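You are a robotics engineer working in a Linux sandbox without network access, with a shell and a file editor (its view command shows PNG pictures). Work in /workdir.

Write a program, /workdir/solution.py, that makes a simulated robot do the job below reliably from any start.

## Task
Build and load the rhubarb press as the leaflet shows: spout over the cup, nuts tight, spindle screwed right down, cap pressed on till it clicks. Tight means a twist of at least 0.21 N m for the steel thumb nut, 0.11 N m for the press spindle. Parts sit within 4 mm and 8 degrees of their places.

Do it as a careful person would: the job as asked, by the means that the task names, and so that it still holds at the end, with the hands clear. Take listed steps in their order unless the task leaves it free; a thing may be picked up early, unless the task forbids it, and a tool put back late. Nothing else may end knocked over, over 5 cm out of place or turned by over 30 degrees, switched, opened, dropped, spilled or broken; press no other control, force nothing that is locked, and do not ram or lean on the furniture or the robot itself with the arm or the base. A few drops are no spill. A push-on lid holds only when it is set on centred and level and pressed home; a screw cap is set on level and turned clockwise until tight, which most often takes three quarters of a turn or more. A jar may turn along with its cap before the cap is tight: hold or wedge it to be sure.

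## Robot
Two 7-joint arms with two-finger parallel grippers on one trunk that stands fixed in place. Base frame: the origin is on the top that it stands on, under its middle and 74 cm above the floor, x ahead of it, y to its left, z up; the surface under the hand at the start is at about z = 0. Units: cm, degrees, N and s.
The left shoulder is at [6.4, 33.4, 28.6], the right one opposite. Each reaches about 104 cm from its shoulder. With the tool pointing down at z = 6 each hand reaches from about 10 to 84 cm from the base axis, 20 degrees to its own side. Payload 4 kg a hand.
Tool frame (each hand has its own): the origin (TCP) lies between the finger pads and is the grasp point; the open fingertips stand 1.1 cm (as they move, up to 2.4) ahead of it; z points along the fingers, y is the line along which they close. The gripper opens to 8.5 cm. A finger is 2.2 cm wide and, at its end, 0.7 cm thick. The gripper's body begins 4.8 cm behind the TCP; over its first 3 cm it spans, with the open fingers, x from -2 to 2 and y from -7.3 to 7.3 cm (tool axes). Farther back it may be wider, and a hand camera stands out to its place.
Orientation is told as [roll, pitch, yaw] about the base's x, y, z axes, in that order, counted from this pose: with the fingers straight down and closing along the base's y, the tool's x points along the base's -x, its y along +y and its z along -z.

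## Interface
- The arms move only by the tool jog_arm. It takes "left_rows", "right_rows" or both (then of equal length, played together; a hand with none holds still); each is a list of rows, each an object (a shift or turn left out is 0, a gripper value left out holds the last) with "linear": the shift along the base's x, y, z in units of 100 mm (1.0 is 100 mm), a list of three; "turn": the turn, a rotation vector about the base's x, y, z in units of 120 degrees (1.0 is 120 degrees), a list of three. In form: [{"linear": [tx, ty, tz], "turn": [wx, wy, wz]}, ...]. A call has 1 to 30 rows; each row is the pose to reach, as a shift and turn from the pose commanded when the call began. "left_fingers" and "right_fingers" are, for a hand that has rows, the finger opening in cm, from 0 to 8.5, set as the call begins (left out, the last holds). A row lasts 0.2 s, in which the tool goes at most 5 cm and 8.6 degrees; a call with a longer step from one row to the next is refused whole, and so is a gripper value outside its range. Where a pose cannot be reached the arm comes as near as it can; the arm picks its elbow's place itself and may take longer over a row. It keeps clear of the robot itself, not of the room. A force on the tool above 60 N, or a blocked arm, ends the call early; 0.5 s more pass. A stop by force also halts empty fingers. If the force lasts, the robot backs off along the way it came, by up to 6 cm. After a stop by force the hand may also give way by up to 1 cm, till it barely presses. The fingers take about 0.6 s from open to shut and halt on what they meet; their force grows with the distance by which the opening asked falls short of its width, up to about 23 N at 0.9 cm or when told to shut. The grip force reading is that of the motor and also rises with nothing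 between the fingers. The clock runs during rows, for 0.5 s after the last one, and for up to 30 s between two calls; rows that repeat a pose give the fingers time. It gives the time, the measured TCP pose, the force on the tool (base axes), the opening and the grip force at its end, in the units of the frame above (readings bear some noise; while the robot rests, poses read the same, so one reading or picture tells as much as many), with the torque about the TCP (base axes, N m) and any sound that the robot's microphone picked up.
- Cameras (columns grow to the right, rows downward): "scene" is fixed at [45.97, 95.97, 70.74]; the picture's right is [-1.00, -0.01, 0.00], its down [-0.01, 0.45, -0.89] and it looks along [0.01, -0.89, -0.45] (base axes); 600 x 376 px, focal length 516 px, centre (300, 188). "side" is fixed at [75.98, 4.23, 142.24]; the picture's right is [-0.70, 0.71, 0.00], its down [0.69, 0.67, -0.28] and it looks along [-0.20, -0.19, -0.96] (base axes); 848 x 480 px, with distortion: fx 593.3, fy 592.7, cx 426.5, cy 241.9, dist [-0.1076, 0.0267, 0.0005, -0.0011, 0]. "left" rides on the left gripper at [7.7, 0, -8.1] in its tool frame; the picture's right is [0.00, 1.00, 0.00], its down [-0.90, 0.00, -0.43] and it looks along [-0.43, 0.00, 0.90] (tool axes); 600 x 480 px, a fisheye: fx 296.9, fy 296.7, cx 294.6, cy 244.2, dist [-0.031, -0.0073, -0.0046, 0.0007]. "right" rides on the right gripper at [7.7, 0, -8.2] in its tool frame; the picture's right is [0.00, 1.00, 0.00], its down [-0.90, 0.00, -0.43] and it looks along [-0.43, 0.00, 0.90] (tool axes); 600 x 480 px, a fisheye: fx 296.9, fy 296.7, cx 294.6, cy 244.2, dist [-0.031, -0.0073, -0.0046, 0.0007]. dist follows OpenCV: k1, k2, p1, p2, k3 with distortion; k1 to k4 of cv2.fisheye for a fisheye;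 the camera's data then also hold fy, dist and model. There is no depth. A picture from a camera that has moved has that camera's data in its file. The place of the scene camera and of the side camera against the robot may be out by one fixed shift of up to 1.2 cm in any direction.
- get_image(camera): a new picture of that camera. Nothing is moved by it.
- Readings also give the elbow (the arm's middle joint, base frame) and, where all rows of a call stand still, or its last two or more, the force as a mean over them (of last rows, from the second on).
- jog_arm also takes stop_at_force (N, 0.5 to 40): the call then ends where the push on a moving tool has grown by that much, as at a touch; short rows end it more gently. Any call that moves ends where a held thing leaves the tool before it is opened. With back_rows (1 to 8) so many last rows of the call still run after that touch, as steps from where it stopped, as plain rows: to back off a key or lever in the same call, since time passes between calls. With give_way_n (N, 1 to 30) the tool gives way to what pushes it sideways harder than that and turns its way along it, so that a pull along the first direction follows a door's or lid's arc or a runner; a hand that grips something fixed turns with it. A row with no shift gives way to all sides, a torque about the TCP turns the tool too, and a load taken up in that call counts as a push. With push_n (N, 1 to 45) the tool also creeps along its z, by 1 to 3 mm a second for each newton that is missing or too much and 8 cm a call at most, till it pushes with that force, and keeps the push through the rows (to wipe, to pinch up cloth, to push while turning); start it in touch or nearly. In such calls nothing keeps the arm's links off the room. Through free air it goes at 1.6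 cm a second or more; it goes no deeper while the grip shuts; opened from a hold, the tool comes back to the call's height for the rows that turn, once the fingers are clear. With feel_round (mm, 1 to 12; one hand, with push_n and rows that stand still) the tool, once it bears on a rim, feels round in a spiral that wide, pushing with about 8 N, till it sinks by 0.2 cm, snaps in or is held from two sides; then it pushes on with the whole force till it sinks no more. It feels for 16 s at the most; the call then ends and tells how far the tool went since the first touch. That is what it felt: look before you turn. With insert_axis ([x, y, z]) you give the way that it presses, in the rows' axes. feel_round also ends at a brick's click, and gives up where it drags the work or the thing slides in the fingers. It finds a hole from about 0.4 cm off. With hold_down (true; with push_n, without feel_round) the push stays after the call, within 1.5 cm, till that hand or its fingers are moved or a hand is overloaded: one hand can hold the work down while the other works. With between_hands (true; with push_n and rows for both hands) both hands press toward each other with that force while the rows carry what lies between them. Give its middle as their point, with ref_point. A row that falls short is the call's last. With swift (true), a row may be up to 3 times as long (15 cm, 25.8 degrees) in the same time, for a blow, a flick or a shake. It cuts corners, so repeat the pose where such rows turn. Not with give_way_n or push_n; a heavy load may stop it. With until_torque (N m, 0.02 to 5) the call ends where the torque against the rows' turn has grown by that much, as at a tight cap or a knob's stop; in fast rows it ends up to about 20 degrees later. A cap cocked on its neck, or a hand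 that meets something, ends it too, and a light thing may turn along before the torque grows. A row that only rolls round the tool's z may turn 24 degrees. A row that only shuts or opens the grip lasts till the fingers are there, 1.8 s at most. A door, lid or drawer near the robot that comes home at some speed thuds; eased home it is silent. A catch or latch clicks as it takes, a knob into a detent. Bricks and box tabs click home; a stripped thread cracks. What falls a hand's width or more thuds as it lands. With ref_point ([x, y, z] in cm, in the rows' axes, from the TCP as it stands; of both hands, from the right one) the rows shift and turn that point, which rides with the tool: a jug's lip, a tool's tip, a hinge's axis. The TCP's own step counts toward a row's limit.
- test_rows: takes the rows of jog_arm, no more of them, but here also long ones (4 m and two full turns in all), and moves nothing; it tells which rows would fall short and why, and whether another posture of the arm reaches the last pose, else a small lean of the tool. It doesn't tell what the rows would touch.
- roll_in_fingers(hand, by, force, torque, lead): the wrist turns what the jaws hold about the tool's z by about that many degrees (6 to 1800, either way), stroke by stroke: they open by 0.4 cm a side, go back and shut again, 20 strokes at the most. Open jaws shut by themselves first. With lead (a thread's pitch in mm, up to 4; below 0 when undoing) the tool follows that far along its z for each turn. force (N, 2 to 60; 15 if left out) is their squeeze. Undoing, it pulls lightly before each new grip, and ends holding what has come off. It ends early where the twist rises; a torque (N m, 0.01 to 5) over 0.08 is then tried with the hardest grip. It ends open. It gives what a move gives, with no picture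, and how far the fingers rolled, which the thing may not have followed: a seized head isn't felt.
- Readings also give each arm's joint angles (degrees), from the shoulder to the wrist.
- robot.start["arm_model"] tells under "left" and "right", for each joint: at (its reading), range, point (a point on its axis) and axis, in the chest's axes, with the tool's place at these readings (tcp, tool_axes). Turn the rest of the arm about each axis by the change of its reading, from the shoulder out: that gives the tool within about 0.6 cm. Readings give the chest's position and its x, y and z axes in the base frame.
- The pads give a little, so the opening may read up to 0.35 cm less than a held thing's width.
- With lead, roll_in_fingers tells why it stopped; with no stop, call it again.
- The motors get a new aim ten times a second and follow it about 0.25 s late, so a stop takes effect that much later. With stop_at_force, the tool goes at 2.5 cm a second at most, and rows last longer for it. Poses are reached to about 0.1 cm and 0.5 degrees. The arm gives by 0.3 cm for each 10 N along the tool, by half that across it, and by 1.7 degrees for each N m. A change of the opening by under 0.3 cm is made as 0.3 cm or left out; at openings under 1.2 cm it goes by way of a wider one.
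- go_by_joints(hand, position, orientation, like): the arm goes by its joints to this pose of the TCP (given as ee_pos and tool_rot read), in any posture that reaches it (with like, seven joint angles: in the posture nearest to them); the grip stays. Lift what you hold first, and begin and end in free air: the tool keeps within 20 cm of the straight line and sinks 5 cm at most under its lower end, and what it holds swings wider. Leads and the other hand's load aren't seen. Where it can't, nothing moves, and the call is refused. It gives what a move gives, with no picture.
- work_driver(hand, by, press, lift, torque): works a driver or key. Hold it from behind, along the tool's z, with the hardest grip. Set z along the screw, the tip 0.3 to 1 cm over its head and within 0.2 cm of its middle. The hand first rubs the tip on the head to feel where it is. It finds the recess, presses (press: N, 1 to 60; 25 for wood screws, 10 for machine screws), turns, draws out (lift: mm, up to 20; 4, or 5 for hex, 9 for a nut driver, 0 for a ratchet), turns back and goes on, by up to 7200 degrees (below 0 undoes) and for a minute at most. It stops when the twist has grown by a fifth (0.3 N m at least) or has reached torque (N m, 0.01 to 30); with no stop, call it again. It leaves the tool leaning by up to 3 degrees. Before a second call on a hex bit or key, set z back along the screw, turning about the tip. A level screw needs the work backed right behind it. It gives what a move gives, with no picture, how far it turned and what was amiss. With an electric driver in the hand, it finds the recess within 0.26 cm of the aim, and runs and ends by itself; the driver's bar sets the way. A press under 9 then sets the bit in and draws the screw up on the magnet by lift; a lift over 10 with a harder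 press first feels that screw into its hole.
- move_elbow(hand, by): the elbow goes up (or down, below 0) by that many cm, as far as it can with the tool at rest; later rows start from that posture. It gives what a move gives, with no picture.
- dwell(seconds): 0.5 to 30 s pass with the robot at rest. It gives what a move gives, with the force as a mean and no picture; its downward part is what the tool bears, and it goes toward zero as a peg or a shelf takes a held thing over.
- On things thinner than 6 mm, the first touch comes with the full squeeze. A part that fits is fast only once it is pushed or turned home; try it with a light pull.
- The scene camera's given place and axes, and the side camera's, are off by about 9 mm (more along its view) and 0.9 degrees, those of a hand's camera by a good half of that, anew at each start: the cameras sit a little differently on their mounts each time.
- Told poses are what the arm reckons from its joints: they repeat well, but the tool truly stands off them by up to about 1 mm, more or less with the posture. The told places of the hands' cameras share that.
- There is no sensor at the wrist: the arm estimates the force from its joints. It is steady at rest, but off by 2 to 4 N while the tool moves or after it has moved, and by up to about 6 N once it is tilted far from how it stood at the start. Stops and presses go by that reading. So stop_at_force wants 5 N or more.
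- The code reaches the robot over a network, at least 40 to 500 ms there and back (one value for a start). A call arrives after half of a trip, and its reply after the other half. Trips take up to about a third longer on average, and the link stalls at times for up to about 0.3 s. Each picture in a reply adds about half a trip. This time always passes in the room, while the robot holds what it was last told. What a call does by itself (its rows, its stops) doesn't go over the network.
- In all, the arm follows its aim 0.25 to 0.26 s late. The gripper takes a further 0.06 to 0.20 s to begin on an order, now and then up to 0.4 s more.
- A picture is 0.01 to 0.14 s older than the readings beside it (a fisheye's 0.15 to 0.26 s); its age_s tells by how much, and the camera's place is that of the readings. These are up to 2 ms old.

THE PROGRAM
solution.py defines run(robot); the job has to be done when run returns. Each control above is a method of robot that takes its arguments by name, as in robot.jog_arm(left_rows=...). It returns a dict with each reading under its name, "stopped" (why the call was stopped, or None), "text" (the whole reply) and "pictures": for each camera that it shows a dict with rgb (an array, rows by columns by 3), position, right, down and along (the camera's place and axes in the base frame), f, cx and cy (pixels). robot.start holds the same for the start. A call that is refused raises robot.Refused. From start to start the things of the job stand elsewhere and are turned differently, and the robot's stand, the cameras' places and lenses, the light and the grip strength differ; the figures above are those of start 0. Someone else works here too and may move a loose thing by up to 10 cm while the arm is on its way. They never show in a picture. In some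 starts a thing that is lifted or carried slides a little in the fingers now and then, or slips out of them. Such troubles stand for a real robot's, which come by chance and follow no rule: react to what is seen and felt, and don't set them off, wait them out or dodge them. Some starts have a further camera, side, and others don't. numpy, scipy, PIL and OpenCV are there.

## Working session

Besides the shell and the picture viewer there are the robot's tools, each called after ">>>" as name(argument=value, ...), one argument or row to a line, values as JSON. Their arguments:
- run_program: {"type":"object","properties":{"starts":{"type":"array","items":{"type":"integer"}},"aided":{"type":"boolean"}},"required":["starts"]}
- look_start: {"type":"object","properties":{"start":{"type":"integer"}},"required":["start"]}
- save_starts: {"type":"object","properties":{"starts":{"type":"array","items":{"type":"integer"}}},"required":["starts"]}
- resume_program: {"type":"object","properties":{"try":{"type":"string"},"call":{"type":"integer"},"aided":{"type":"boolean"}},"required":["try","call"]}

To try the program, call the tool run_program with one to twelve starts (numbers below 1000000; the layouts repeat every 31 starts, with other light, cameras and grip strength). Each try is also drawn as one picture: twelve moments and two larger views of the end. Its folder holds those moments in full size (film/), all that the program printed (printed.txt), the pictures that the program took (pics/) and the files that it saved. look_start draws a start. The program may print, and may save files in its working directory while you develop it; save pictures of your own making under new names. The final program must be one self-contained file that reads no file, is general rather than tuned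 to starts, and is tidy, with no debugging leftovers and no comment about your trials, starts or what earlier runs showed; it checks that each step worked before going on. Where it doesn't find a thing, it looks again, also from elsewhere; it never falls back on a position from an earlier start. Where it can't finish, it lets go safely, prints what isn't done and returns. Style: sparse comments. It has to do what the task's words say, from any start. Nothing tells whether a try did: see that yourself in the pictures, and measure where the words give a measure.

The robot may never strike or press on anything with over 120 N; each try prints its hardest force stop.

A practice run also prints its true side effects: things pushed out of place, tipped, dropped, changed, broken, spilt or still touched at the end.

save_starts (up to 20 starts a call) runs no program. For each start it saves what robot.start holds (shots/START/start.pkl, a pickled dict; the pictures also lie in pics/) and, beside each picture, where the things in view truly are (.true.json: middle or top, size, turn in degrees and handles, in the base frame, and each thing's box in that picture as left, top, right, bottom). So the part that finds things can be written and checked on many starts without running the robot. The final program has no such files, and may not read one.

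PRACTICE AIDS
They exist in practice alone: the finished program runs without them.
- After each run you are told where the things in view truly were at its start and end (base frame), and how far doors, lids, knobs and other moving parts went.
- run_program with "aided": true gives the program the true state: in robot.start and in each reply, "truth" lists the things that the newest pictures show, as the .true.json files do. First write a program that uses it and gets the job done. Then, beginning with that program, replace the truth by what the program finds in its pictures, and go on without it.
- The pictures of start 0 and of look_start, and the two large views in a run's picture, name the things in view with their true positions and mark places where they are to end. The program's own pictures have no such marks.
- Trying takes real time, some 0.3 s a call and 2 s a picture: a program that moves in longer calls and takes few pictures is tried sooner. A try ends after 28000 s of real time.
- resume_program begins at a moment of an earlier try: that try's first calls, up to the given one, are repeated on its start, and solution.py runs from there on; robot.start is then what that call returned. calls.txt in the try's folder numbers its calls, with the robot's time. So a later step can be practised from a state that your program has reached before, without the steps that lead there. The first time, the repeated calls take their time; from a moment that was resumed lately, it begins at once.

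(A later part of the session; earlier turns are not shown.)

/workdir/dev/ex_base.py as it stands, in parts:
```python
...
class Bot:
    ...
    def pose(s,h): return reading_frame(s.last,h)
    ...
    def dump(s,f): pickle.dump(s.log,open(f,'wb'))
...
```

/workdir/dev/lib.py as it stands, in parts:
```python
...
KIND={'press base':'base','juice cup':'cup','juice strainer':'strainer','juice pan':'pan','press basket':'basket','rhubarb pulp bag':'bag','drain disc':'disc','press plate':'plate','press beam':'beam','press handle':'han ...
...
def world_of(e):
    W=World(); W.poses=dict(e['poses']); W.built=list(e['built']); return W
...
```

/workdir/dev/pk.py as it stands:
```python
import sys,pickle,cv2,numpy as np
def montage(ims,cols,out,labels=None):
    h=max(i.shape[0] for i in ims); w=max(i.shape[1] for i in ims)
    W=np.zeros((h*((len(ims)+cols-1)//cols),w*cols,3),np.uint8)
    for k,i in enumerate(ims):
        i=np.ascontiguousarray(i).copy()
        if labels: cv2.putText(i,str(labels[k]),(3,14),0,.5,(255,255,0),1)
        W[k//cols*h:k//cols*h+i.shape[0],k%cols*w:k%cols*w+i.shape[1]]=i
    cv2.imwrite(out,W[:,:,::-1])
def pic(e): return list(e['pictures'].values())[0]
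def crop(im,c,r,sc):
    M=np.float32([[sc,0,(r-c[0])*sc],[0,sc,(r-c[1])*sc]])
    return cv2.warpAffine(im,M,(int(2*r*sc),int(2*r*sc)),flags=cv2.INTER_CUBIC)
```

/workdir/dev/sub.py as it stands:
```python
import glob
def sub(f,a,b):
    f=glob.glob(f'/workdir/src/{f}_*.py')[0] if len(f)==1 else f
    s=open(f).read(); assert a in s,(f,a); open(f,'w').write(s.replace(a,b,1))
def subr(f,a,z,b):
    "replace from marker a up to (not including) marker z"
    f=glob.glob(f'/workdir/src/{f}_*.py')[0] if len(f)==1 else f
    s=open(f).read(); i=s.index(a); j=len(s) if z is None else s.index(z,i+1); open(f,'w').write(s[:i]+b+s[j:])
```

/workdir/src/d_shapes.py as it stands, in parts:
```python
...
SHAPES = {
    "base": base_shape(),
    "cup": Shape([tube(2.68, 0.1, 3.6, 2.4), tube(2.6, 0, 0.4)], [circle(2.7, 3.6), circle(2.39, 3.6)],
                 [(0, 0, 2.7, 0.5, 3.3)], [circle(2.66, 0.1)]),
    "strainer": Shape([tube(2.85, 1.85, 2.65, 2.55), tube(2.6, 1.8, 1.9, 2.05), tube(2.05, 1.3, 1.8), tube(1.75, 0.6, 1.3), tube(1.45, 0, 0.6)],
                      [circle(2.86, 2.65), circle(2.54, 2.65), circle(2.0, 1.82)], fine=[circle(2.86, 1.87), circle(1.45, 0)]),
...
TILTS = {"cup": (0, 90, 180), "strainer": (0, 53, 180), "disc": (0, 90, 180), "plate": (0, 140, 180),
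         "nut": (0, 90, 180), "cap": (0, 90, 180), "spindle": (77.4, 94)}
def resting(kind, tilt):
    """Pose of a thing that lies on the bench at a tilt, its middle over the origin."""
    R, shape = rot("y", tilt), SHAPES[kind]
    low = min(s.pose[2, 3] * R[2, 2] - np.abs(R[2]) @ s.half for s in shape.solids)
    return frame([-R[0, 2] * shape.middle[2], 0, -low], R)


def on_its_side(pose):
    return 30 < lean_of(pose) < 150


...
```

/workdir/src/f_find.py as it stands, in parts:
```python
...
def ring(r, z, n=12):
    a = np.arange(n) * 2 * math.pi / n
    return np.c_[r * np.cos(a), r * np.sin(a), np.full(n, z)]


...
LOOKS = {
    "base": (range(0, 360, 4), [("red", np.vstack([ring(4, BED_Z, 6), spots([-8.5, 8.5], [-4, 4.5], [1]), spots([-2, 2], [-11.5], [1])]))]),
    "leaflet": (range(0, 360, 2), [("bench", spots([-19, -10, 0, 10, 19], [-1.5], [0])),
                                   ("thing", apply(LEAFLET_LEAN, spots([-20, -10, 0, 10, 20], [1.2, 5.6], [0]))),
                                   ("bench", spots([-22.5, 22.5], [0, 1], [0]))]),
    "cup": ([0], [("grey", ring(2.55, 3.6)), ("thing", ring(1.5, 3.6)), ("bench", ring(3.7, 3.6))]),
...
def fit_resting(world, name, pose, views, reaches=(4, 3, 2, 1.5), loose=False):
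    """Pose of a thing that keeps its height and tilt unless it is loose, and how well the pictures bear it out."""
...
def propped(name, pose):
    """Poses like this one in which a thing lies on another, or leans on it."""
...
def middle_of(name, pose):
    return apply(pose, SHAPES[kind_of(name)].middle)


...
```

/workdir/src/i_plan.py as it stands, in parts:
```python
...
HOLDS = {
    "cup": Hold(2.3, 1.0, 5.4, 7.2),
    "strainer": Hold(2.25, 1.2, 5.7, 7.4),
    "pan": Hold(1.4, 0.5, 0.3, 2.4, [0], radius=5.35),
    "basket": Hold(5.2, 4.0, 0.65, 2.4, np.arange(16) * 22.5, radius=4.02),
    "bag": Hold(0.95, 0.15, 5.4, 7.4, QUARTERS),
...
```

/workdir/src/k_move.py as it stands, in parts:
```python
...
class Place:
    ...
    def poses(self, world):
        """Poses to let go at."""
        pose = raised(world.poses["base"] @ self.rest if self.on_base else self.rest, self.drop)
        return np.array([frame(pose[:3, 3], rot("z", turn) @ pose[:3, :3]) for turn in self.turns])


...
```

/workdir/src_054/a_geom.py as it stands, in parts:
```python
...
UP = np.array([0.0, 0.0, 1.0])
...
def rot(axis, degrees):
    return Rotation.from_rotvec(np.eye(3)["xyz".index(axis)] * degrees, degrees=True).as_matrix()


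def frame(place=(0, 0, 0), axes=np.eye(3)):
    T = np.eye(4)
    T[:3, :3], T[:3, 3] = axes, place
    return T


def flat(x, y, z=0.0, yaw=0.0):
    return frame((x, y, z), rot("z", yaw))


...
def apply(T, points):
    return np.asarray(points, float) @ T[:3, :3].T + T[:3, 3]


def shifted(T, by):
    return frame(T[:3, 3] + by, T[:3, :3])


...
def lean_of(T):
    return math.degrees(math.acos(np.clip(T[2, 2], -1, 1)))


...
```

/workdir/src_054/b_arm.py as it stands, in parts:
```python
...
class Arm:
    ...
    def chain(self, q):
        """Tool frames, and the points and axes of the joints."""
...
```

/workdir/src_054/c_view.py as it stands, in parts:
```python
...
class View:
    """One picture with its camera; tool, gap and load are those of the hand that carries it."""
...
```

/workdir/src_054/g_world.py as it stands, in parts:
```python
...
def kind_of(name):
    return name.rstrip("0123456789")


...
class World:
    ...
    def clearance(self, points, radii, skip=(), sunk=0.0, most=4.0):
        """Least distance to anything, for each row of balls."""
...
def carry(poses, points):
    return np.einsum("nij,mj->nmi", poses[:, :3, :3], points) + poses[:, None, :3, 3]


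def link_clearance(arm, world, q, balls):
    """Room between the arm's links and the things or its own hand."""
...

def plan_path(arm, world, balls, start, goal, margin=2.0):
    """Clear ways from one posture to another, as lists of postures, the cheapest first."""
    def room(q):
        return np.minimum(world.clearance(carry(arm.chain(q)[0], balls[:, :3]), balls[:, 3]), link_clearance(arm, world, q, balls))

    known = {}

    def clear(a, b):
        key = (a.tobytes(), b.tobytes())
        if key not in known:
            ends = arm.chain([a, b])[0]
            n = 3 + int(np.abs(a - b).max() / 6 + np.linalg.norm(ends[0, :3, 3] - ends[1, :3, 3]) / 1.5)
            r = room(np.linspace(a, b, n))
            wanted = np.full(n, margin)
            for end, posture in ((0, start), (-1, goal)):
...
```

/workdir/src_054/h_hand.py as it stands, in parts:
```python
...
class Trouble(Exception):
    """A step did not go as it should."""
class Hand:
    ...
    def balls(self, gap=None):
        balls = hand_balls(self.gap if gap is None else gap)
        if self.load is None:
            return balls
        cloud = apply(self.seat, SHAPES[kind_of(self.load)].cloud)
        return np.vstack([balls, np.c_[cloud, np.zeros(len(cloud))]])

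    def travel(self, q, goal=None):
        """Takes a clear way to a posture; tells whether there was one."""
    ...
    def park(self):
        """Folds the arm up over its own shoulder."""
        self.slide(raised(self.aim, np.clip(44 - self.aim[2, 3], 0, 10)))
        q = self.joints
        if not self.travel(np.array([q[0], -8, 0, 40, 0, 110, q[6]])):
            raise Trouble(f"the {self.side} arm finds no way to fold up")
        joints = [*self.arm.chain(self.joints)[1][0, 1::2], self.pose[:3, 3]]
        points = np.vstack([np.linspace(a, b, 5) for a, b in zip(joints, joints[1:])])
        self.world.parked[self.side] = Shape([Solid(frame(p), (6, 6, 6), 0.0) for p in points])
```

```bash
cd /workdir; for s in 33 40; do echo == $s; grep -E "DROP|FOUND|OK|FAILED|TROUBLE|EXC|stage|rests" runs/056_start$s/log.txt | grep -v "dropped$" | sed 's/^\[[0-9]*|/[/' | cut -c1-150 | head -120; done
```

```text
== 33
[p11] DROP disc foot base 9
[p15]#2 rests disc 0.44 [62, -17, 13] free 0.82 315 12.98 0.00 [ 53.22 -47.83   1.08]
[p15] FOUND disc true [53.2, -47.9, 1.1] t14 err [-0.02 -0.07  0.02] est t13
[p19] OK disc 1 true [38.6, -83.1, 0.5] t0 err [ 0.07 -0.16  0.05] est t0
[p21] DROP plate on pan 11
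[p25]#6 rests plate 0.34 [-2, -33, -24] free 0.71 170 11.65 -0.11 [ 71.2  -49.15   1.97]
[p25] FOUND plate true [71.2, -49.2, 2.1] t12 err [-0.   -0.05  0.13] est t12
[p29] OK plate 1 true [50.6, -74.0, 1.4] t0 err [ 0.07 -0.06  0.  ] est t0
[p31] DROP bag1 on strainer 4
[p35]#10 rests bag1 0.66 [49] free 0.67 51 1.72 -0.05 [28.36 -1.1   0.91]
[p35] FOUND bag1 true [28.3, -1.1, 0.9] t0 err [-0.06 -0.    0.  ] est t0
[p38] stage right strainer 2.25 [20.53 16.06] 9.71 0.00 0.00 0.00
[p42]#11 rests strainer 0.82 [276, -44, -35] free 0.82 279 0.22 -0.01 [21.73  2.2   1.32]
[p42] FOUND strainer true [21.7, 2.2, 1.3] t0 err [-0.03 -0.   -0.02] est t0
[p42] TROUBLE bag1 not where they were: strainer
[p46] OK bag1 2 true [20.5, 16.0, 0.9] t0 err [-0.03 -0.06  0.  ] est t0
[p48] DROP nut1 on strainer 17
[p52]#15 rests nut1 0.30 [-13, -26, -33] free 0.34 -2 20.04 -0.01 [20.23  8.08  1.04]
[p55]#16 rests nut1 0.57 [10, 0, 31] free 0.57 30 175.32 -0.08 [21.17 -0.36  0.78]
[p55] FOUND nut1 unseen
[p55] stage right strainer 2.25 [ 59.53 -64.94] 6.04 0.00 0.00 0.00
[p59]#17 rests strainer 0.85 [294, -49, -46] free 0.85 296 0.29 -0.01 [20.07  7.43  1.33]
[p59] FOUND strainer unseen
[p59] TROUBLE nut1 not where they were: strainer
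[p59] stage right nut1 1.05 [ 46.73 -19.94] 54.94 60.00 180.00 90.00
[p66]#20 rests nut1 0.55 [0, 72, -23] free 0.56 76 92.78 -0.03 [ 47.66 -19.72   1.44]
[p66] FOUND nut1 true [47.6, -19.8, 1.4] t90 err [-0.06 -0.07 -0.05] est t90
[p66] stage right nut1 1.05 [32.53  7.06] 41.03 40.00 90.00 0.00
[p73]#23 rests nut1 0.61 [78, -22, 0] free 0.65 92 2.63 -0.12 [32.47  7.09  0.72]
[p73] FOUND nut1 true [32.4, 7.1, 0.8] t0 err [-0.09 -0.    0.  ] est t0
[p77] OK nut1 2 true [29.5, 10.0, 0.8] t0 err [-0.03 -0.06  0.  ] est t0
[p79] DROP beam on plate 3
[p83]#27 rests beam 0.86 [221] free 0.86 223 0.39 -0.04 [ 53.03 -66.22   0.88]
[p83] FOUND beam true [53.0, -66.3, 0.9] t0 err [-0.04 -0.07 -0.  ] est t0
[p85] TROUBLE beam the beam slipped out of the fingers
[p89]#29 rests beam 0.87 [191] free 0.88 192 0.18 -0.03 [ 53.37 -66.55   0.89]
[p89] FOUND beam true [53.4, -66.6, 0.9] t0 err [ 0.02 -0.05  0.  ] est t0
[p91] TROUBLE beam the beam slipped out of the fingers
[p95]#31 rests beam 0.84 [195] free 0.86 204 0.45 -0.08 [ 53.63 -66.43   0.84]
[p95] FOUND beam true [53.6, -66.5, 0.9] t0 err [-0.04 -0.06 -0.  ] est t0
[p99] OK beam 3 true [68.6, -64.9, 0.9] t0 err [0.07 0.04 0.  ] est t0
[p101] DROP handle on strainer 4
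[p103]#35 rests handle 0.22 [-8] free 0.84 39 72.26 1.18 [-1.7  -4.32  2.51]
[p103] FOUND handle true [14.8, 9.4, 1.1] t90 err [16.5  13.72 -1.41] est t72
[p103] TROUBLE handle no hand can get hold of the handle
[p103] TROUBLE handle no hand can get hold of the handle
[p103] TROUBLE handle no hand can get hold of the handle
[p103] TROUBLE handle no hand can get hold of the handle
[p103] TROUBLE handle no hand can get hold of the handle
[p103] TROUBLE handle no hand can get hold of the handle
[p103] TROUBLE handle no hand can get hold of the handle
[p103] TROUBLE handle no hand can get hold of the handle
[p103] FAILED handle
[p105] DROP pan on strainer 8
[p109]#37 rests pan 0.36 [4] free 0.83 243 7.54 1.24 [14.33 10.85  3.18]
[p109] FOUND pan true [14.3, 10.8, 3.2] t8 err [-0.03 -0.05  0.02] est t8
[p113]#38 rests strainer 0.84 [272, -38, -44] free 0.84 274 0.20 -0.01 [33.16  5.81  1.32]
[p113] FOUND strainer true [33.1, 5.8, 1.3] t0 err [-0.06 -0.   -0.02] est t0
[p113] TROUBLE pan not where they were: strainer
[p117] OK pan 2 true [25.8, -9.1, 1.1] t0 err [-0.04  0.03  0.  ] est t0
[p119] DROP cap foot base 15
[p125]#42 rests cap 0.77 [-13, 73, -12] free 0.84 85 92.27 0.05 [ 52.14 -47.82   1.07]
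[p125] FOUND cap true [51.8, -47.8, 1.1] t87 err [-0.08 -0.07  0.02] est t90
[p125] TROUBLE cap no hand can get hold of the cap
[p125] TROUBLE cap no hand can get hold of the cap
[p125] TROUBLE cap no hand can get hold of the cap
[p125] TROUBLE cap no hand can get hold of the cap
[p125] TROUBLE cap no hand can get hold of the cap
[p125] TROUBLE cap no hand can get hold of the cap
[p125] TROUBLE cap no hand can get hold of the cap
[p125] TROUBLE cap no hand can get hold of the cap
[p125] FAILED cap
[p127] TROUBLE disc the disc slipped out of the fingers
[p131]#44 rests disc 0.35 [-36, -13, 1] free 0.56 54 172.54 2.24 [ 51.07 -74.32   3.04]
[p131] FOUND disc true [51.1, -74.4, 3.3] t0 err [ 0.03 -0.08  0.26] est t173
[p131] stage right disc 0.55 [ 56.08 -64.94] 22.17 47.46 172.54 90.00
[p135]#45 rests disc 0.21 [-117, -43, -17] free 0.37 6 176.91 0.19 [ 49.38 -74.71   0.78]
[p139]#46 rests disc 0.00 [-40, -21, 0] free 0.37 22 4.63 2.03 [ 50.71 -74.61   2.71]
[p142]#47 rests disc 0.64 [-22, 121, -32] free 0.71 140 91.28 -0.09 [ 48.41 -62.2    2.75]
[p145]#48 rests disc 0.25 [-15, -5, -18] free 0.79 143 101.05 -0.17 [ 27.46 -90.85   2.7 ]
[p145] FOUND disc true [51.1, -74.4, 3.3] t0 err [23.64 16.45  0.6 ] est t101
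[p145] TROUBLE disc not where they were: disc
[p145] TROUBLE disc no hand can get hold of the disc
[p145] TROUBLE disc no hand can get hold of the disc
[p145] TROUBLE disc no hand can get hold of the disc
[p145] TROUBLE disc no hand can get hold of the disc
[p145] TROUBLE disc no hand can get hold of the disc
[p145] TROUBLE disc no hand can get hold of the disc
[p145] TROUBLE disc no hand can get hold of the disc
[p145] FAILED disc
[p146] TROUBLE plate the fingers met something on the way down to the plate
[p147] TROUBLE plate the fingers met something on the way down to the plate
[p148] TROUBLE plate the fingers got no proper hold of the plate
[p149] TROUBLE plate the fingers met something on the way down to the plate
[p150] TROUBLE plate the fingers got no proper hold of the plate
[p151] TROUBLE plate the fingers met something on the way down to the plate
[p152] TROUBLE plate the fingers met something on the way down to the plate
[p154] DROP plate foot base 11
[p158]#50 rests plate 0.31 [-13, -14, -25] free 0.79 142 12.41 -0.11 [ 43.59 -38.88   2.02]
[p158] FOUND plate true [43.6, -38.9, 2.1] t12 err [ 0.01 -0.02  0.08] est t12
[p162] OK plate 8 true [41.6, -83.0, 1.4] t0 err [ 0.07 -0.06  0.  ] est t0
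[p164] DROP strainer on pan 3
[p168]#54 rests strainer 0.17 [-113, -69, -64] free 0.32 -13 3.69 1.49 [ 22.58 -10.33   2.9 ]
[p176]#55 rests strainer 0.27 [-44, -40, -51] free 0.34 -5 156.55 -0.13 [34.56 35.19  2.22]
[p179]#56 rests strainer 0.26 [-50, -53, -53] free 0.35 0 11.85 0.11 [46.49 23.34  1.7 ]
[p179] FOUND strainer true [22.1, -10.8, 3.5] t0
[p179] TROUBLE strainer the strainer is not to be found
[p183]#57 rests strainer 0.24 [-103, -49, -73] free 0.28 -32 53.36 -0.21 [ 20.45 -11.83   1.73]
[p191]#58 rests strainer 0.29 [-47, -28, -52] free 0.32 -11 149.67 -0.31 [34.49 35.36  2.26]
[p194]#59 rests strainer 0.24 [-56, -50, -45] free 0.35 4 12.27 0.13 [46.45 23.32  1.73]
[p194] FOUND strainer true [22.1, -10.8, 3.5] t0
[p194] TROUBLE strainer the strainer is not to be found
[p198]#60 rests strainer 0.23 [-109, -57, -66] free 0.27 -33 53.96 -0.27 [ 20.41 -11.85   1.69]
[p206]#61 rests strainer 0.28 [-41, -36, -50] free 0.34 -2 160.14 0.06 [34.49 35.2   2.25]
[p209]#62 rests strainer 0.26 [-100, -51, -54] free 0.33 -11 10.70 0.08 [46.49 23.1   1.64]
[p209] FOUND strainer true [22.1, -10.8, 3.5] t0
[p209] TROUBLE strainer the strainer is not to be found
[p213]#63 rests strainer 0.24 [-106, -52, -61] free 0.28 -32 53.02 -0.34 [ 20.43 -11.87   1.6 ]
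[p221]#64 rests strainer 0.29 [-42, -29, -56] free 0.32 -10 156.99 -0.06 [34.53 35.27  2.27]
[p224]#65 rests strainer 0.25 [-89, -55, -75] free 0.24 -45 138.22 -0.58 [45.59 23.62  2.3 ]
== 40
[p12] DROP disc on bag1 9
[p16]#2 rests disc 0.38 [20, -18, 9] free 0.82 450 26.18 -0.00 [ 71.51 -60.75   1.66]
[p16] FOUND disc true [71.5, -60.9, 1.7] t26 err [-0.01 -0.15  0.04] est t26
[p20] OK disc 1 true [47.8, -78.3, 0.5] t0 err [-0.01 -0.08  0.05] est t0
[p22] DROP plate on handle 7
[p26]#6 rests plate 0.69 [155, -19, -20] free 0.76 187 0.90 -0.13 [ 38.91 -50.35   1.33]
[p26] FOUND plate true [38.9, -50.5, 1.4] t0 err [-0.02 -0.13  0.  ] est t0
[p30] OK plate 1 true [56.7, -57.3, 1.4] t0 err [-0.11 -0.08  0.  ] est t0
[p32] DROP bag1 on disc 6
[p36]#10 rests bag1 0.45 [24] free 0.67 77 11.77 0.15 [ 50.93 -80.77   1.44]
[p36] FOUND bag1 true [51.0, -80.9, 1.4] t13 err [ 0.07 -0.13 -0.04] est t12
[p40] OK bag1 1 true [26.8, 8.9, 0.9] t0 err [-0.01  0.12  0.  ] est t0
[p42] DROP nut1 on plate 6
[p46]#14 rests nut1 0.73 [115, -6, -12] free 0.74 118 1.56 0.05 [ 49.7  -64.05   0.87]
[p46] FOUND nut1 true [49.7, -64.1, 0.8] t0 err [ 0.01 -0.06  0.  ] est t0
[p50] OK nut1 1 true [53.9, -45.3, 0.8] t0 err [ 0.09 -0.08  0.  ] est t0
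[p52] DROP beam on plate 1
[p56]#18 rests beam 0.85 [161] free 0.86 162 0.38 -0.06 [ 54.72 -62.52   0.87]
[p56] FOUND beam true [54.7, -62.6, 0.9] t0 err [-0.02 -0.08  0.  ] est t0
[p58] stage right bag2 0.95 [ 62.81 -48.22] 5.45 0.00 0.00 0.00
[p59] TROUBLE beam the fingers got no proper hold of the bag2
[p59] stage right bag2 0.95 [ 62.81 -48.22] 14.39 0.00 0.00 0.00
[p63]#19 rests bag2 0.58 [54] free 0.63 68 2.96 -0.11 [ 54.22 -69.73   0.89]
[p63] FOUND bag2 true [54.2, -69.9, 0.9] t0 err [-0.02 -0.13  0.  ] est t0
[p63] TROUBLE beam not where they were: bag2
[p63] stage right bag2 0.95 [ 62.81 -48.22] 5.12 0.00 0.00 0.00
[p66] stage right plate 2.00 [17.81 17.78] 7.53 0.00 0.00 0.00
[p73] OK beam 3 true [62.8, -66.3, 0.9] t0 err [-0.01 -0.08  0.  ] est t0
[p75] DROP handle on disc 17
[p79]#27 rests handle 0.81 [96] free 0.81 97 1.61 0.08 [ 43.68 -78.79   0.77]
[p79] FOUND handle true [43.7, -78.9, 0.7] t180 err [ 0.03 -0.13  0.05] est t0
[p79] stage right disc 0.55 [ 41.81 -45.22] 5.34 0.00 0.00 0.00
[p86] OK handle 1 unseen
[p88] DROP pan on disc 12
[p92]#33 rests pan 0.36 [8] free 0.84 236 7.44 0.01 [ 46.77 -45.76   1.74]
[p92] FOUND pan unseen
[p96] OK pan 1 unseen
[p98] DROP cap flip  74
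[p102]#37 rests cap 0.41 [8, 9, 11] free 0.53 22 8.14 0.06 [ 61.76 -49.93   1.08]
[p102] FOUND cap unseen
[p102] stage right bag2 0.95 [29.81 -3.22] 7.23 0.00 0.00 0.00
[p110]#40 rests cap 0.75 [85, 1, 63] free 0.77 88 178.05 -0.31 [ 72.55 -51.77   0.58]
[p110] FOUND cap unseen
[p110] TROUBLE cap not where they were: cap
[p114] OK cap 2 unseen
[p118]#43 rests disc 0.82 [451, -51, 120] free 0.84 467 1.00 -0.02 [ 41.17 -45.37   0.48]
[p118] FOUND disc unseen
[p118] TROUBLE disc not where they were: disc
[p120] DROP disc foot base 5
[p124]#45 rests disc 0.43 [1, -16, 19] free 0.83 461 7.15 0.95 [ 46.21 -26.19   1.76]
[p124] FOUND disc unseen
[p128] OK disc 2 unseen
[p130] DROP plate on bag2 9
[p134]#49 rests plate 0.34 [-3, -16, -13] free 0.71 162 19.95 -0.05 [29.67 -7.77  2.48]
[p134] FOUND plate unseen
[p138] OK plate 1 unseen
[p140] DROP strainer on plate 3
[p144]#53 rests strainer 0.81 [273, -31, -27] free 0.83 280 0.41 0.03 [14.44 13.52  1.36]
[p144] FOUND strainer unseen
[p148] OK strainer 1 unseen
[p150] DROP basket on plate 13
[p154]#57 rests basket 0.71 [101] free 0.74 111 0.42 0.04 [ 9.72 13.17  2.97]
[p154] FOUND basket unseen
[p158] OK basket 1 unseen
[p160] DROP spindle foot base 19
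[p164]#61 rests spindle 0.50 [65, 4] free 0.53 79 76.01 0.05 [ 47.96 -21.11   1.39]
[p164] FOUND spindle unseen
[p168] OK spindle 1 unseen
```

```bash
cd /workdir; cat > dev/fl.sh <<'E'
#!/bin/bash
grep -E "DROP|FOUND|OK|FAILED|TROUBLE|EXC|stage|rests" /workdir/runs/$1/log.txt | grep -v "dropped$" | sed 's/^\[[0-9]*|/[/' | awk '{k=$0; sub(/^[^ ]* /,"",k); if(k!=p) print; p=k}' | cut -c1-130
E
chmod +x dev/fl.sh; dev/fl.sh 056_start33 | tail -9; echo; dev/fl.sh 056_start47; echo; dev/fl.sh 056_start54
```

```text
[p304] FOUND bag2 true [65.4, -49.2, 0.9] t0 err [-0.04 -0.04  0.04] est t2
[p304] TROUBLE spindle not where they were: bag2
[p304] stage right bag2 0.95 [41.53 -4.94] 12.38 2.49 2.49 0.00
[p307] stage right spindle 6.80 [31.84  4.06] 26.85 22.86 88.86 77.40
[p311]#87 rests spindle 0.58 [1, 93] free 0.58 94 93.69 -0.00 [ 59.39 -47.12   1.54]
[p311] FOUND spindle true [59.4, -47.2, 1.5] t94 err [ 0.01 -0.07 -0.08] est t94
[p311] TROUBLE spindle not where they were: spindle
[p311] stage right spindle 6.80 [ 55.84 -58.94] 40.97 22.00 94.00 77.40
[p318] OK spindle 3 true [56.9, -58.3, 1.4] t77 err [0.11 0.08 0.04] est t77

[p13] DROP disc on plate 5
[p17]#2 rests disc 0.41 [59, -34, 22] free 0.78 414 11.82 -0.02 [ 36.95 -49.27   1.01]
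[p17] FOUND disc true [37.0, -49.2, 1.0] t12 err [ 0.05  0.07 -0.01] est t12
[p21] OK disc 1 true [24.6, 10.9, 0.5] t0 err [0.05 0.15 0.05] est t0
[p23] DROP plate on beam 14
[p27]#6 rests plate 0.63 [137, -18, -33] free 0.79 213 0.92 -0.20 [23.74  3.22  1.25]
[p27] FOUND plate true [23.7, 3.3, 1.4] t0 err [-0.04  0.08  0.15] est t1
[p31] OK plate 1 true [12.5, 16.7, 1.4] t0 err [-0.05 -0.05  0.  ] est t0
[p33] DROP bag1 on strainer 10
[p37]#10 rests bag1 0.71 [47] free 0.72 49 2.34 -0.04 [ 13.08 -15.99   0.94]
[p37] FOUND bag1 true [13.1, -16.0, 0.9] t0 err [ 0.01 -0.    0.  ] est t0
[p40] TROUBLE bag1 the left arm finds no way to fold up
[p40] FAILED bag1
[p40] TROUBLE nut1 the left arm finds no way to fold up
[p40] FAILED nut1
[p40] TROUBLE beam the left arm finds no way to fold up
[p40] FAILED beam
[p40] TROUBLE handle the left arm finds no way to fold up
[p40] FAILED handle
[p40] TROUBLE pan the left arm finds no way to fold up
[p40] FAILED pan
[p40] TROUBLE cap the left arm finds no way to fold up
[p40] FAILED cap
[p40] TROUBLE disc the left arm finds no way to fold up
[p40] FAILED disc
[p40] TROUBLE plate the left arm finds no way to fold up
[p40] FAILED plate
[p40] TROUBLE strainer the left arm finds no way to fold up
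[p40] FAILED strainer
[p40] TROUBLE basket the left arm finds no way to fold up
[p40] FAILED basket
[p40] TROUBLE spindle the left arm finds no way to fold up
[p40] FAILED spindle

[p11] TROUBLE disc the disc slipped out of the fingers
[p15]#2 rests disc 0.82 [444, -30, 102] free 0.83 455 0.68 -0.08 [ 28.01 -81.39   0.41]
[p15] FOUND disc true [28.0, -81.4, 0.5] t0 err [-0.01 -0.    0.05] est t0
[p17] DROP disc on plate 3
[p21]#4 rests disc 0.39 [39, -32, 26] free 0.82 447 13.83 -0.01 [ 12.96 -76.3    1.12]
[p21] FOUND disc true [12.9, -76.3, 1.2] t14 err [-0.06  0.    0.08] est t14
[p25] OK disc 2 true [26.9, -83.4, 0.5] t0 err [-0.07 -0.07  0.05] est t0
[p27] DROP plate on bag1 3
[p31]#8 rests plate 0.31 [-38, -10, -32] free 0.73 175 22.31 -0.19 [ 15.45 -68.15   2.45]
[p31] FOUND plate true [15.5, -68.2, 2.6] t23 err [ 0.05 -0.05  0.15] est t22
[p35] OK plate 1 true [30.0, -5.4, 1.4] t0 err [ 0.03 -0.07  0.  ] est t0
[p37] DROP bag1 foot base 1
[p41]#12 rests bag1 0.41 [13] free 0.74 96 23.72 0.01 [ 22.75 -53.62   1.64]
[p41] FOUND bag1 true [22.7, -53.6, 1.7] t23 err [-0.05  0.02  0.06] est t24
[p42] stage right handle 0.70 [38.97  6.67] 23.68 20.00 0.00 0.00
[p45] TROUBLE bag1 no hand can get hold of the bag1
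[p45] FAILED bag1
[p47] DROP nut1 foot base 1
[p51]#16 rests nut1 0.57 [28, 5, 87] free 0.58 90 178.38 -0.05 [ 17.26 -68.96   0.77]
[p51] FOUND nut1 true [17.3, -69.0, 0.8] t180 err [ 0.05 -0.03  0.  ] est t180
[p51] stage right nut1 1.05 [ 47.17 -26.33] 47.99 40.00 180.00 90.00
[p58]#19 rests nut1 0.57 [6, 80, 14] free 0.59 88 93.60 -0.07 [ 47.73 -26.93   1.42]
[p58] FOUND nut1 true [47.7, -27.0, 1.4] t90 err [-0.06 -0.04 -0.05] est t90
[p58] stage right nut1 1.05 [47.97 -2.33] 34.93 40.00 90.00 0.00
[p65]#22 rests nut1 0.66 [95, -9, -2] free 0.70 105 3.08 -0.07 [47.95 -2.35  0.77]
[p65] FOUND nut1 true [47.9, -2.4, 0.8] t0 err [-0.07 -0.04  0.  ] est t0
[p69] OK nut1 1 true [48.0, -2.4, 0.8] t0 err [ 0.03 -0.07  0.  ] est t0
[p71] DROP beam foot base 1
[p75]#26 rests beam 0.20 [-31] free 0.58 83 20.50 0.00 [ 23.89 -72.91   4.36]
[p75] FOUND beam true [23.9, -72.9, 4.3] t20 err [ 0.01  0.01 -0.06] est t21
[p79] OK beam 1 true [18.0, 6.7, 0.9] t0 err [0.03 0.03 0.  ] est t0
[p81] DROP handle on bag2 8
[p85]#30 rests handle 0.79 [97] free 0.84 109 4.66 -0.09 [ 24.08 -99.63   0.65]
[p85] FOUND handle true [24.1, -99.6, 0.7] t0 err [-0.01  0.05  0.05] est t0
[p85] stage right bag2 0.95 [ 41.97 -26.33] 7.59 0.00 0.00 0.00
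[p92] OK handle 1 true [15.0, -92.3, 0.7] t0 err [0.03 0.03 0.05] est t0
[p94] DROP pan foot base 14
[p98]#36 rests pan 0.45 [38] free 0.78 161 7.21 0.01 [ 22.56 -70.04   1.92]
[p98] FOUND pan true [22.7, -72.2, 1.9] t7 err [ 0.14 -2.16 -0.02] est t7
[p100] TROUBLE pan the pan slipped out of the fingers
[p104]#38 rests pan 0.32 [-14] free 0.86 248 6.91 -0.00 [ 22.55 -72.79   1.82]
[p104] FOUND pan true [22.5, -72.8, 1.8] t7 err [-0.05 -0.01 -0.02] est t7
[p108] OK pan 2 true [42.1, -81.7, 1.1] t0 err [ 0.13 -0.01  0.  ] est t0
[p110] DROP cap on bag1 2
[p114]#42 rests cap 0.44 [4, 11, 2] free 0.54 24 154.13 0.07 [ 21.18 -52.32   1.02]
[p114] FOUND cap true [28.7, -54.0, 1.9] t180 err [ 7.75 -1.32  0.82] est t90
[p114] TROUBLE cap no hand can get hold of the cap
[p114] FAILED cap
[p116] DROP disc foot base 7
[p120]#44 rests disc 0.62 [-86, 119, 3] free 0.63 127 90.01 2.06 [ 23.58 -69.59   4.88]
[p120] FOUND disc true [24.4, -70.5, 1.4] t160 err [ 0.36 -0.67 -1.48] est t90
[p120] stage right disc 0.55 [ 26.52 -83.33] 81.21 40.00 90.00 90.00
[p124]#45 rests disc 0.51 [-170, 80, -15] free 0.78 97 160.69 -0.03 [ 24.39 -70.53   1.3 ]
[p124] FOUND disc true [24.4, -70.5, 1.4] t160 err [-0.18 -1.05 -1.48] est t90
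[p124] TROUBLE disc not where they were: disc
[p124] TROUBLE disc no hand can get hold of the disc
[p124] FAILED disc
[p126] DROP plate flip  78
[p130]#47 rests plate 0.65 [145, -28, -36] free 0.77 202 0.63 -0.17 [24.89 -0.2   1.27]
[p130] FOUND plate true [24.9, -0.2, 1.4] t0 err [ 0.01 -0.    0.13] est t1
[p134] OK plate 1 true [30.1, -5.3, 1.4] t0 err [0.13 0.03 0.  ] est t0
[p136] DROP strainer on pan 4
[p140]#51 rests strainer 0.40 [31, -25, -29] free 0.85 294 0.18 0.43 [ 39.19 -81.23   1.76]
[p140] FOUND strainer true [39.2, -81.2, 1.7] t0 err [ 0.01  0.03 -0.06] est t0
[p144] OK strainer 1 true [26.9, -83.4, 1.3] t0 err [-0.07 -0.07 -0.02] est t0
[p146] DROP basket on plate 11
[p150]#55 rests basket 0.34 [-1] free 0.38 9 2.73 -0.23 [35.19 -9.57  2.87]
[p153]#56 rests basket 0.31 [-9] free 0.72 92 10.01 0.05 [32.17 -5.19  3.64]
[p153] FOUND basket true [32.2, -5.2, 3.6] t10 err [ 0.03 -0.01 -0.04] est t10
[p157] OK basket 1 true [39.0, 6.7, 2.9] t0 err [0.03 0.03 0.  ] est t0
[p159] DROP spindle foot base 18
[p163]#60 rests spindle 0.50 [3, 65] free 0.52 79 93.64 -0.07 [ 19.65 -87.77   1.49]
[p163] FOUND spindle true [19.7, -87.8, 1.5] t94 err [ 0.06 -0.01 -0.08] est t94
[p167] OK spindle 1 true [17.0, -80.1, 1.4] t77 err [ 0.1  -0.17  0.04] est t77
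```

```bash
cd /workdir; grep -n "p3[7-9]\]\|p40\]" runs/056_start47/log.txt | head -24 | cut -c1-220; grep -c refused runs/056_start47/log.txt; ls runs/056_start47/*.pkl; tail -12 runs/056_start47/calls.txt
```

```text
56:[161|p37]#10 rests bag1 0.71 [47] free 0.72 49 2.34 -0.04 [ 13.08 -15.99   0.94]
57:[161|p37] FOUND bag1 true [13.1, -16.0, 0.9] t0 err [ 0.01 -0.    0.  ] est t0
58:[161|p37] ways bag1 None
59:[174|p40] calibrated 3 [-0.41 -0.13  0.39 -0.12 -0.12 -0.28] [ 51.71 -37.26   0.  ]
60:[175|p40] TROUBLE bag1 the left arm finds no way to fold up
61:[176|p40] TROUBLE bag1 the left arm finds no way to fold up
62:[177|p40] TROUBLE bag1 the left arm finds no way to fold up
63:[178|p40] TROUBLE bag1 the left arm finds no way to fold up
64:[179|p40] TROUBLE bag1 the left arm finds no way to fold up
65:[180|p40] TROUBLE bag1 the left arm finds no way to fold up
66:[181|p40] TROUBLE bag1 the left arm finds no way to fold up
67:[182|p40] TROUBLE bag1 the left arm finds no way to fold up
68:[182|p40] FAILED bag1
69:[183|p40] TROUBLE nut1 the left arm finds no way to fold up
70:[184|p40] TROUBLE nut1 the left arm finds no way to fold up
71:[185|p40] TROUBLE nut1 the left arm finds no way to fold up
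72:[186|p40] TROUBLE nut1 the left arm finds no way to fold up
73:[187|p40] TROUBLE nut1 the left arm finds no way to fold up
74:[188|p40] TROUBLE nut1 the left arm finds no way to fold up
75:[189|p40] TROUBLE nut1 the left arm finds no way to fold up
76:[190|p40] TROUBLE nut1 the left arm finds no way to fold up
77:[191|p40] TROUBLE nut1 the left arm finds no way to fold up
78:[191|p40] FAILED nut1
79:[192|p40] TROUBLE beam the left arm finds no way to fold up
0
runs/056_start47/start.pkl
runs/056_start47/state100.pkl
runs/056_start47/state148.pkl
runs/056_start47/state37.pkl
runs/056_start47/state51.pkl
runs/056_start47/views.pkl
264 537.7 s jog_arm
265 539.0 s jog_arm
266 540.2 s jog_arm
267 541.4 s jog_arm
268 542.7 s jog_arm
269 543.9 s jog_arm
270 545.1 s jog_arm
271 546.3 s jog_arm
272 547.6 s jog_arm
273 548.8 s jog_arm
274 550.0 s jog_arm
275 551.3 s jog_arm
```

View /workdir/runs/056_start47/film.png

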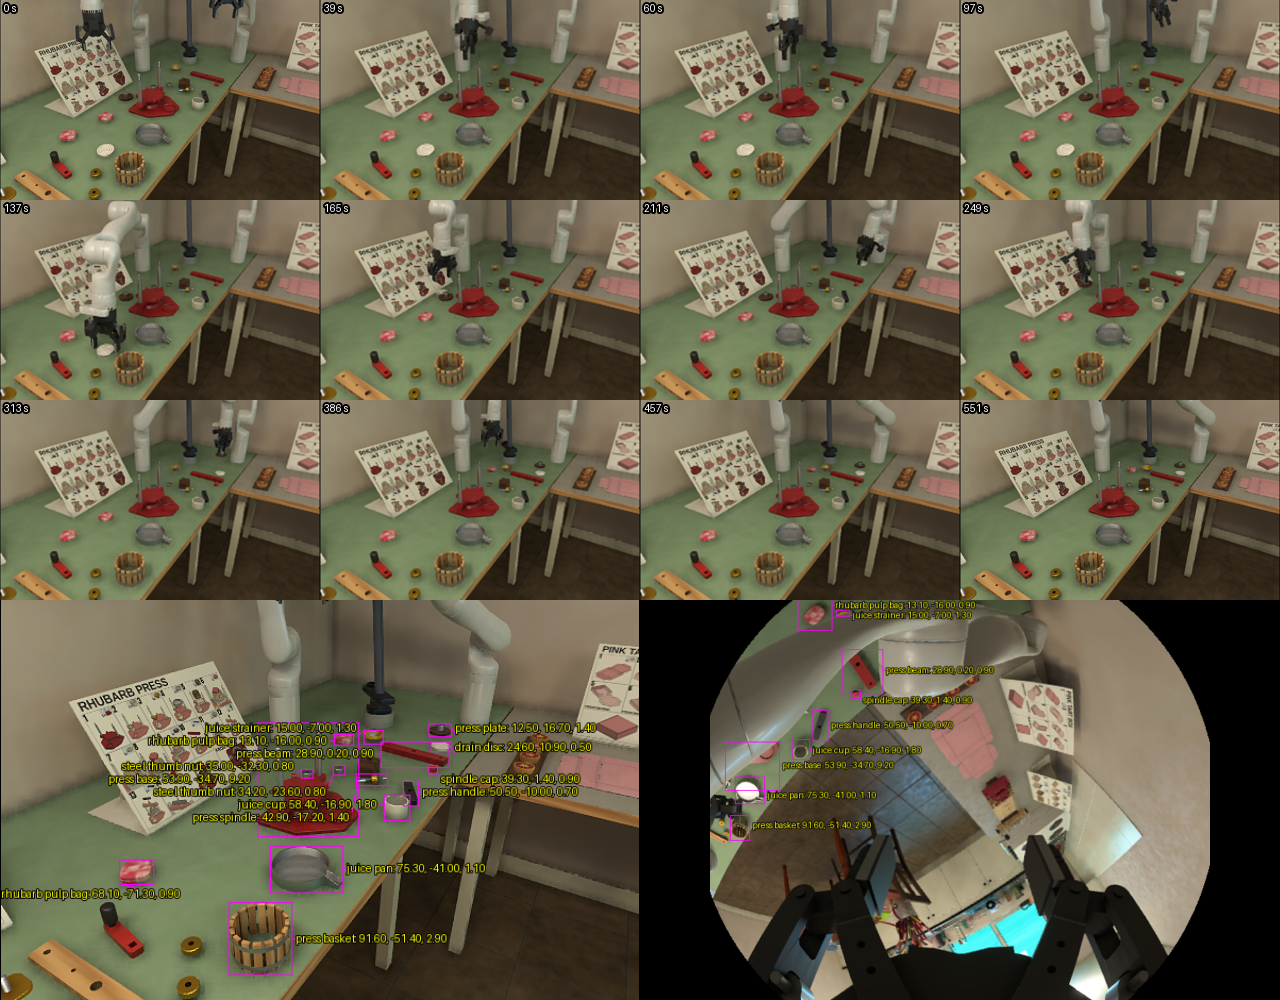

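```bash
cd /workdir; python - <<'E'
import sys; sys.path.insert(0,'dev')
from sub import *
subr('h','        q = self.joints\n        if not self.travel(np.array([q[0], -8','        joints = [*self.arm','''        q, balls = self.joints, self.balls()
        folded = np.array([[q[0] + swing, -8, 0, 40, 0, 110, q[6]] for swing in (0, 25, -25, 50, -50, 75, -75)])
        if not any(self.travel(posture) for posture in folded[posture_clearance(self.arm, self.world, folded, balls) > 2]):
            raise Trouble(f"the {self.side} arm finds no way to fold up")
''')
sub('g','''def plan_path(arm, world, balls, start, goal, margin=2.0):
    """Clear ways from one posture to another, as lists of postures, the cheapest first."""
    def room(q):
        return np.minimum(world.clearance(carry(arm.chain(q)[0], balls[:, :3]), balls[:, 3]), link_clearance(arm, world, q, balls))

    known = {}
''','''def posture_clearance(arm, world, q, balls):
    return np.minimum(world.clearance(carry(arm.chain(q)[0], balls[:, :3]), balls[:, 3]), link_clearance(arm, world, q, balls))


def plan_path(arm, world, balls, start, goal, margin=2.0):
    """Clear ways from one posture to another, as lists of postures, the cheapest first."""
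    room, known = functools.partial(posture_clearance, arm, world, balls=balls), {}
''')
E
cat > dev/cases.py <<'E'
exec(open('/workdir/dev/lib.py').read())
import os,warnings; warnings.filterwarnings('ignore')
def note(*a,**k): pass
def collect():
    C=[]
    for d in sorted(glob.glob('/workdir/runs/0[3-9]*_start*')):
        if not os.path.exists(d+'/views.pkl') or not os.path.exists(d+'/log.txt') or 'rests' not in open(d+'/log.txt').read(): continue
        L=pickle.load(open(d+'/views.pkl','rb')); prev=None; seen=set()
        for i,e in enumerate(L):
            key=[(n,tuple(np.round(T[:2,3],3))) for n,T in e['poses'].items() if kind_of(n) in HOLDS and (T[:3,:3]==np.eye(3)).all() and T[2,3]==0 and np.linalg.norm(np.cross(np.r_[T[:2,3],1]-View(e['pic'],e['mount']).pose[:3,3],View(e['pic'],e['mount']).pose[:3,2]))<.3 and e['load'] is None] if any((T[:3,:3]==np.eye(3)).all() for T in e['poses'].values()) else []
            key=key[0] if key and np.linalg.norm(np.array(e['pic']['position'])-np.r_[key[0][1],1])<28 else None
            if key and key==prev and len(C[-1]['L'])<3: C[-1]['L'].append(e)
            elif key: C.append(dict(run=os.path.basename(d),p=i,name=key[0],spot=np.r_[key[1],0],L=[e]))
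            prev=key
    out=[];seen=[]
    for c in C:
        ts=[t for e in c['L'] for t in e['truth'] or [] if KIND.get(t['name'])==kind_of(c['name'])]
        if not any(e['truth'] for e in c['L']): continue
        ts=[t for t in ts if np.linalg.norm(np.array(t['centre'])[:2]-c['spot'][:2])<4.5 and not any(o!=c['name'] and kind_of(o)==kind_of(c['name']) and np.linalg.norm(T[:2,3]-t['centre'][:2])<.6 for o,T in c['L'][0]['poses'].items())]
        c['true']=ts[0] if ts else None
        k=(c['run'],c['name'],c['spot'][:2],ts[0]['tilt'] if ts else None)
        if any(k[:2]==s[:2] and np.linalg.norm(k[2]-s[2])<.8 and k[3]==s[3] for s in seen): continue
        seen.append(k); out.append(c)
    pickle.dump(out,open('/tmp/cases.pkl','wb')); return out
def load(c):
    V=[View(e['pic'],e['mount'],e['tool'],round(e['gap'],2)) for e in c['L']]; W=world_of(c['L'][0]); del W.poses[c['name']]; return V,W
def right(c,pose):
    t=c['true']
    if t is None: return False
    k=kind_of(c['name']); tl=t['tilt'] if k in TILTS else min(t['tilt'],180-t['tilt'])
    ln=lean_of(pose) if k in TILTS else min(lean_of(pose),180-lean_of(pose))
    return np.linalg.norm(apply(pose,UP*SHAPES[k].middle[2] if k!='pan' else SHAPES[k].middle)-t['centre'])<.45 and abs(ln-tl)<9
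if __name__=='__main__' and sys.argv[0].endswith('cases.py'):
    C=collect(); print(len(C), collections.Counter((kind_of(c['name']),c['true'] is not None) for c in C))
E
python dev/cases.py
```

```text
109 Counter({('nut', True): 28, ('cup', True): 12, ('strainer', True): 12, ('cap', True): 10, ('disc', True): 9, ('spindle', True): 6, ('plate', True): 6, ('bag', True): 6, ('cap', False): 4, ('beam', True): 3, ('pan', True): 3, ('basket', True): 3, ('disc', False): 2, ('strainer', False): 2, ('handle', True): 2, ('handle', False): 1})
```

```bash
cd /workdir; cat > dev/cand.py <<'E'
exec(open('/workdir/dev/cases.py').read())
def cands(world,name,spot,views):
    def likeliest(starts, loose=False):
        return max((fit_resting(world, name, start, views, (12, 8, 5, 3, 2, 1.5), loose) for start in starts), key=lambda f: f[1].evidence)
    def yaws(rest, step):
        return range(0, 360, 15 * step) if on_its_side(rest) else LOOKS[kind][0][::step * step]
    kind=kind_of(name); out=[]
    rests, offsets = [resting(kind, tilt) for tilt in TILTS.get(kind, [0])], [(0, 0, 0), *ring(0.3 * SHAPES[kind].reach, 0, 4)]
    rough=[likeliest(flat(*(spot + offset)[:2], 0, yaw) @ rest for offset in offsets for yaw in yaws(rest, 2)) for rest in rests]
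    place = apply(max(rough,key=lambda f:f[1].evidence)[0], UP * SHAPES[kind].middle[2])
    for rest,r in zip(rests,rough):
        f=max([r,likeliest(flat(*place[:2], 0, yaw) @ rest for yaw in yaws(rest, 1))],key=lambda f:f[1].evidence); out.append(('flat',*f))
        g=likeliest((p for s in (f[0],shifted(f[0],(spot-middle_of(name,f[0]))*[1,1,0])) for p in propped(name,s)),True); out.append(('loose',*g))
    b=max((o for o in out if o[0]=='loose'),key=lambda o:o[2].evidence)[1]; m=frame(middle_of(name,b))
    for flip in (0,180) if kind in TILTS else (0,):
        T=b@frame(SHAPES[kind].middle)@frame(axes=rot('y',flip))@frame(-SHAPES[kind].middle)
        out.append(('again',*likeliest([shifted(T,d) for d in [(0,0,0),(0,0,.6),(0,0,-.6),*ring(.6,.3,4)]],True)))
    return [(a,p,f.support,f.evidence,[s.share for s in f.sights]) for a,p,f in out]
def work(c):
    V,W=load(c); return cands(W,c['name'],c['spot'],V)
if __name__=='__main__':
    import multiprocessing as mp
    C=pickle.load(open('/tmp/cases.pkl','rb')); t=time.time()
    with mp.Pool(2) as P: R=P.map(work,C,1)
    pickle.dump(R,open('/tmp/cands.pkl','wb')); print(time.time()-t)
E
OMP_NUM_THREADS=1 OPENBLAS_NUM_THREADS=1 python dev/cand.py
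```

```text
409.78219985961914
```

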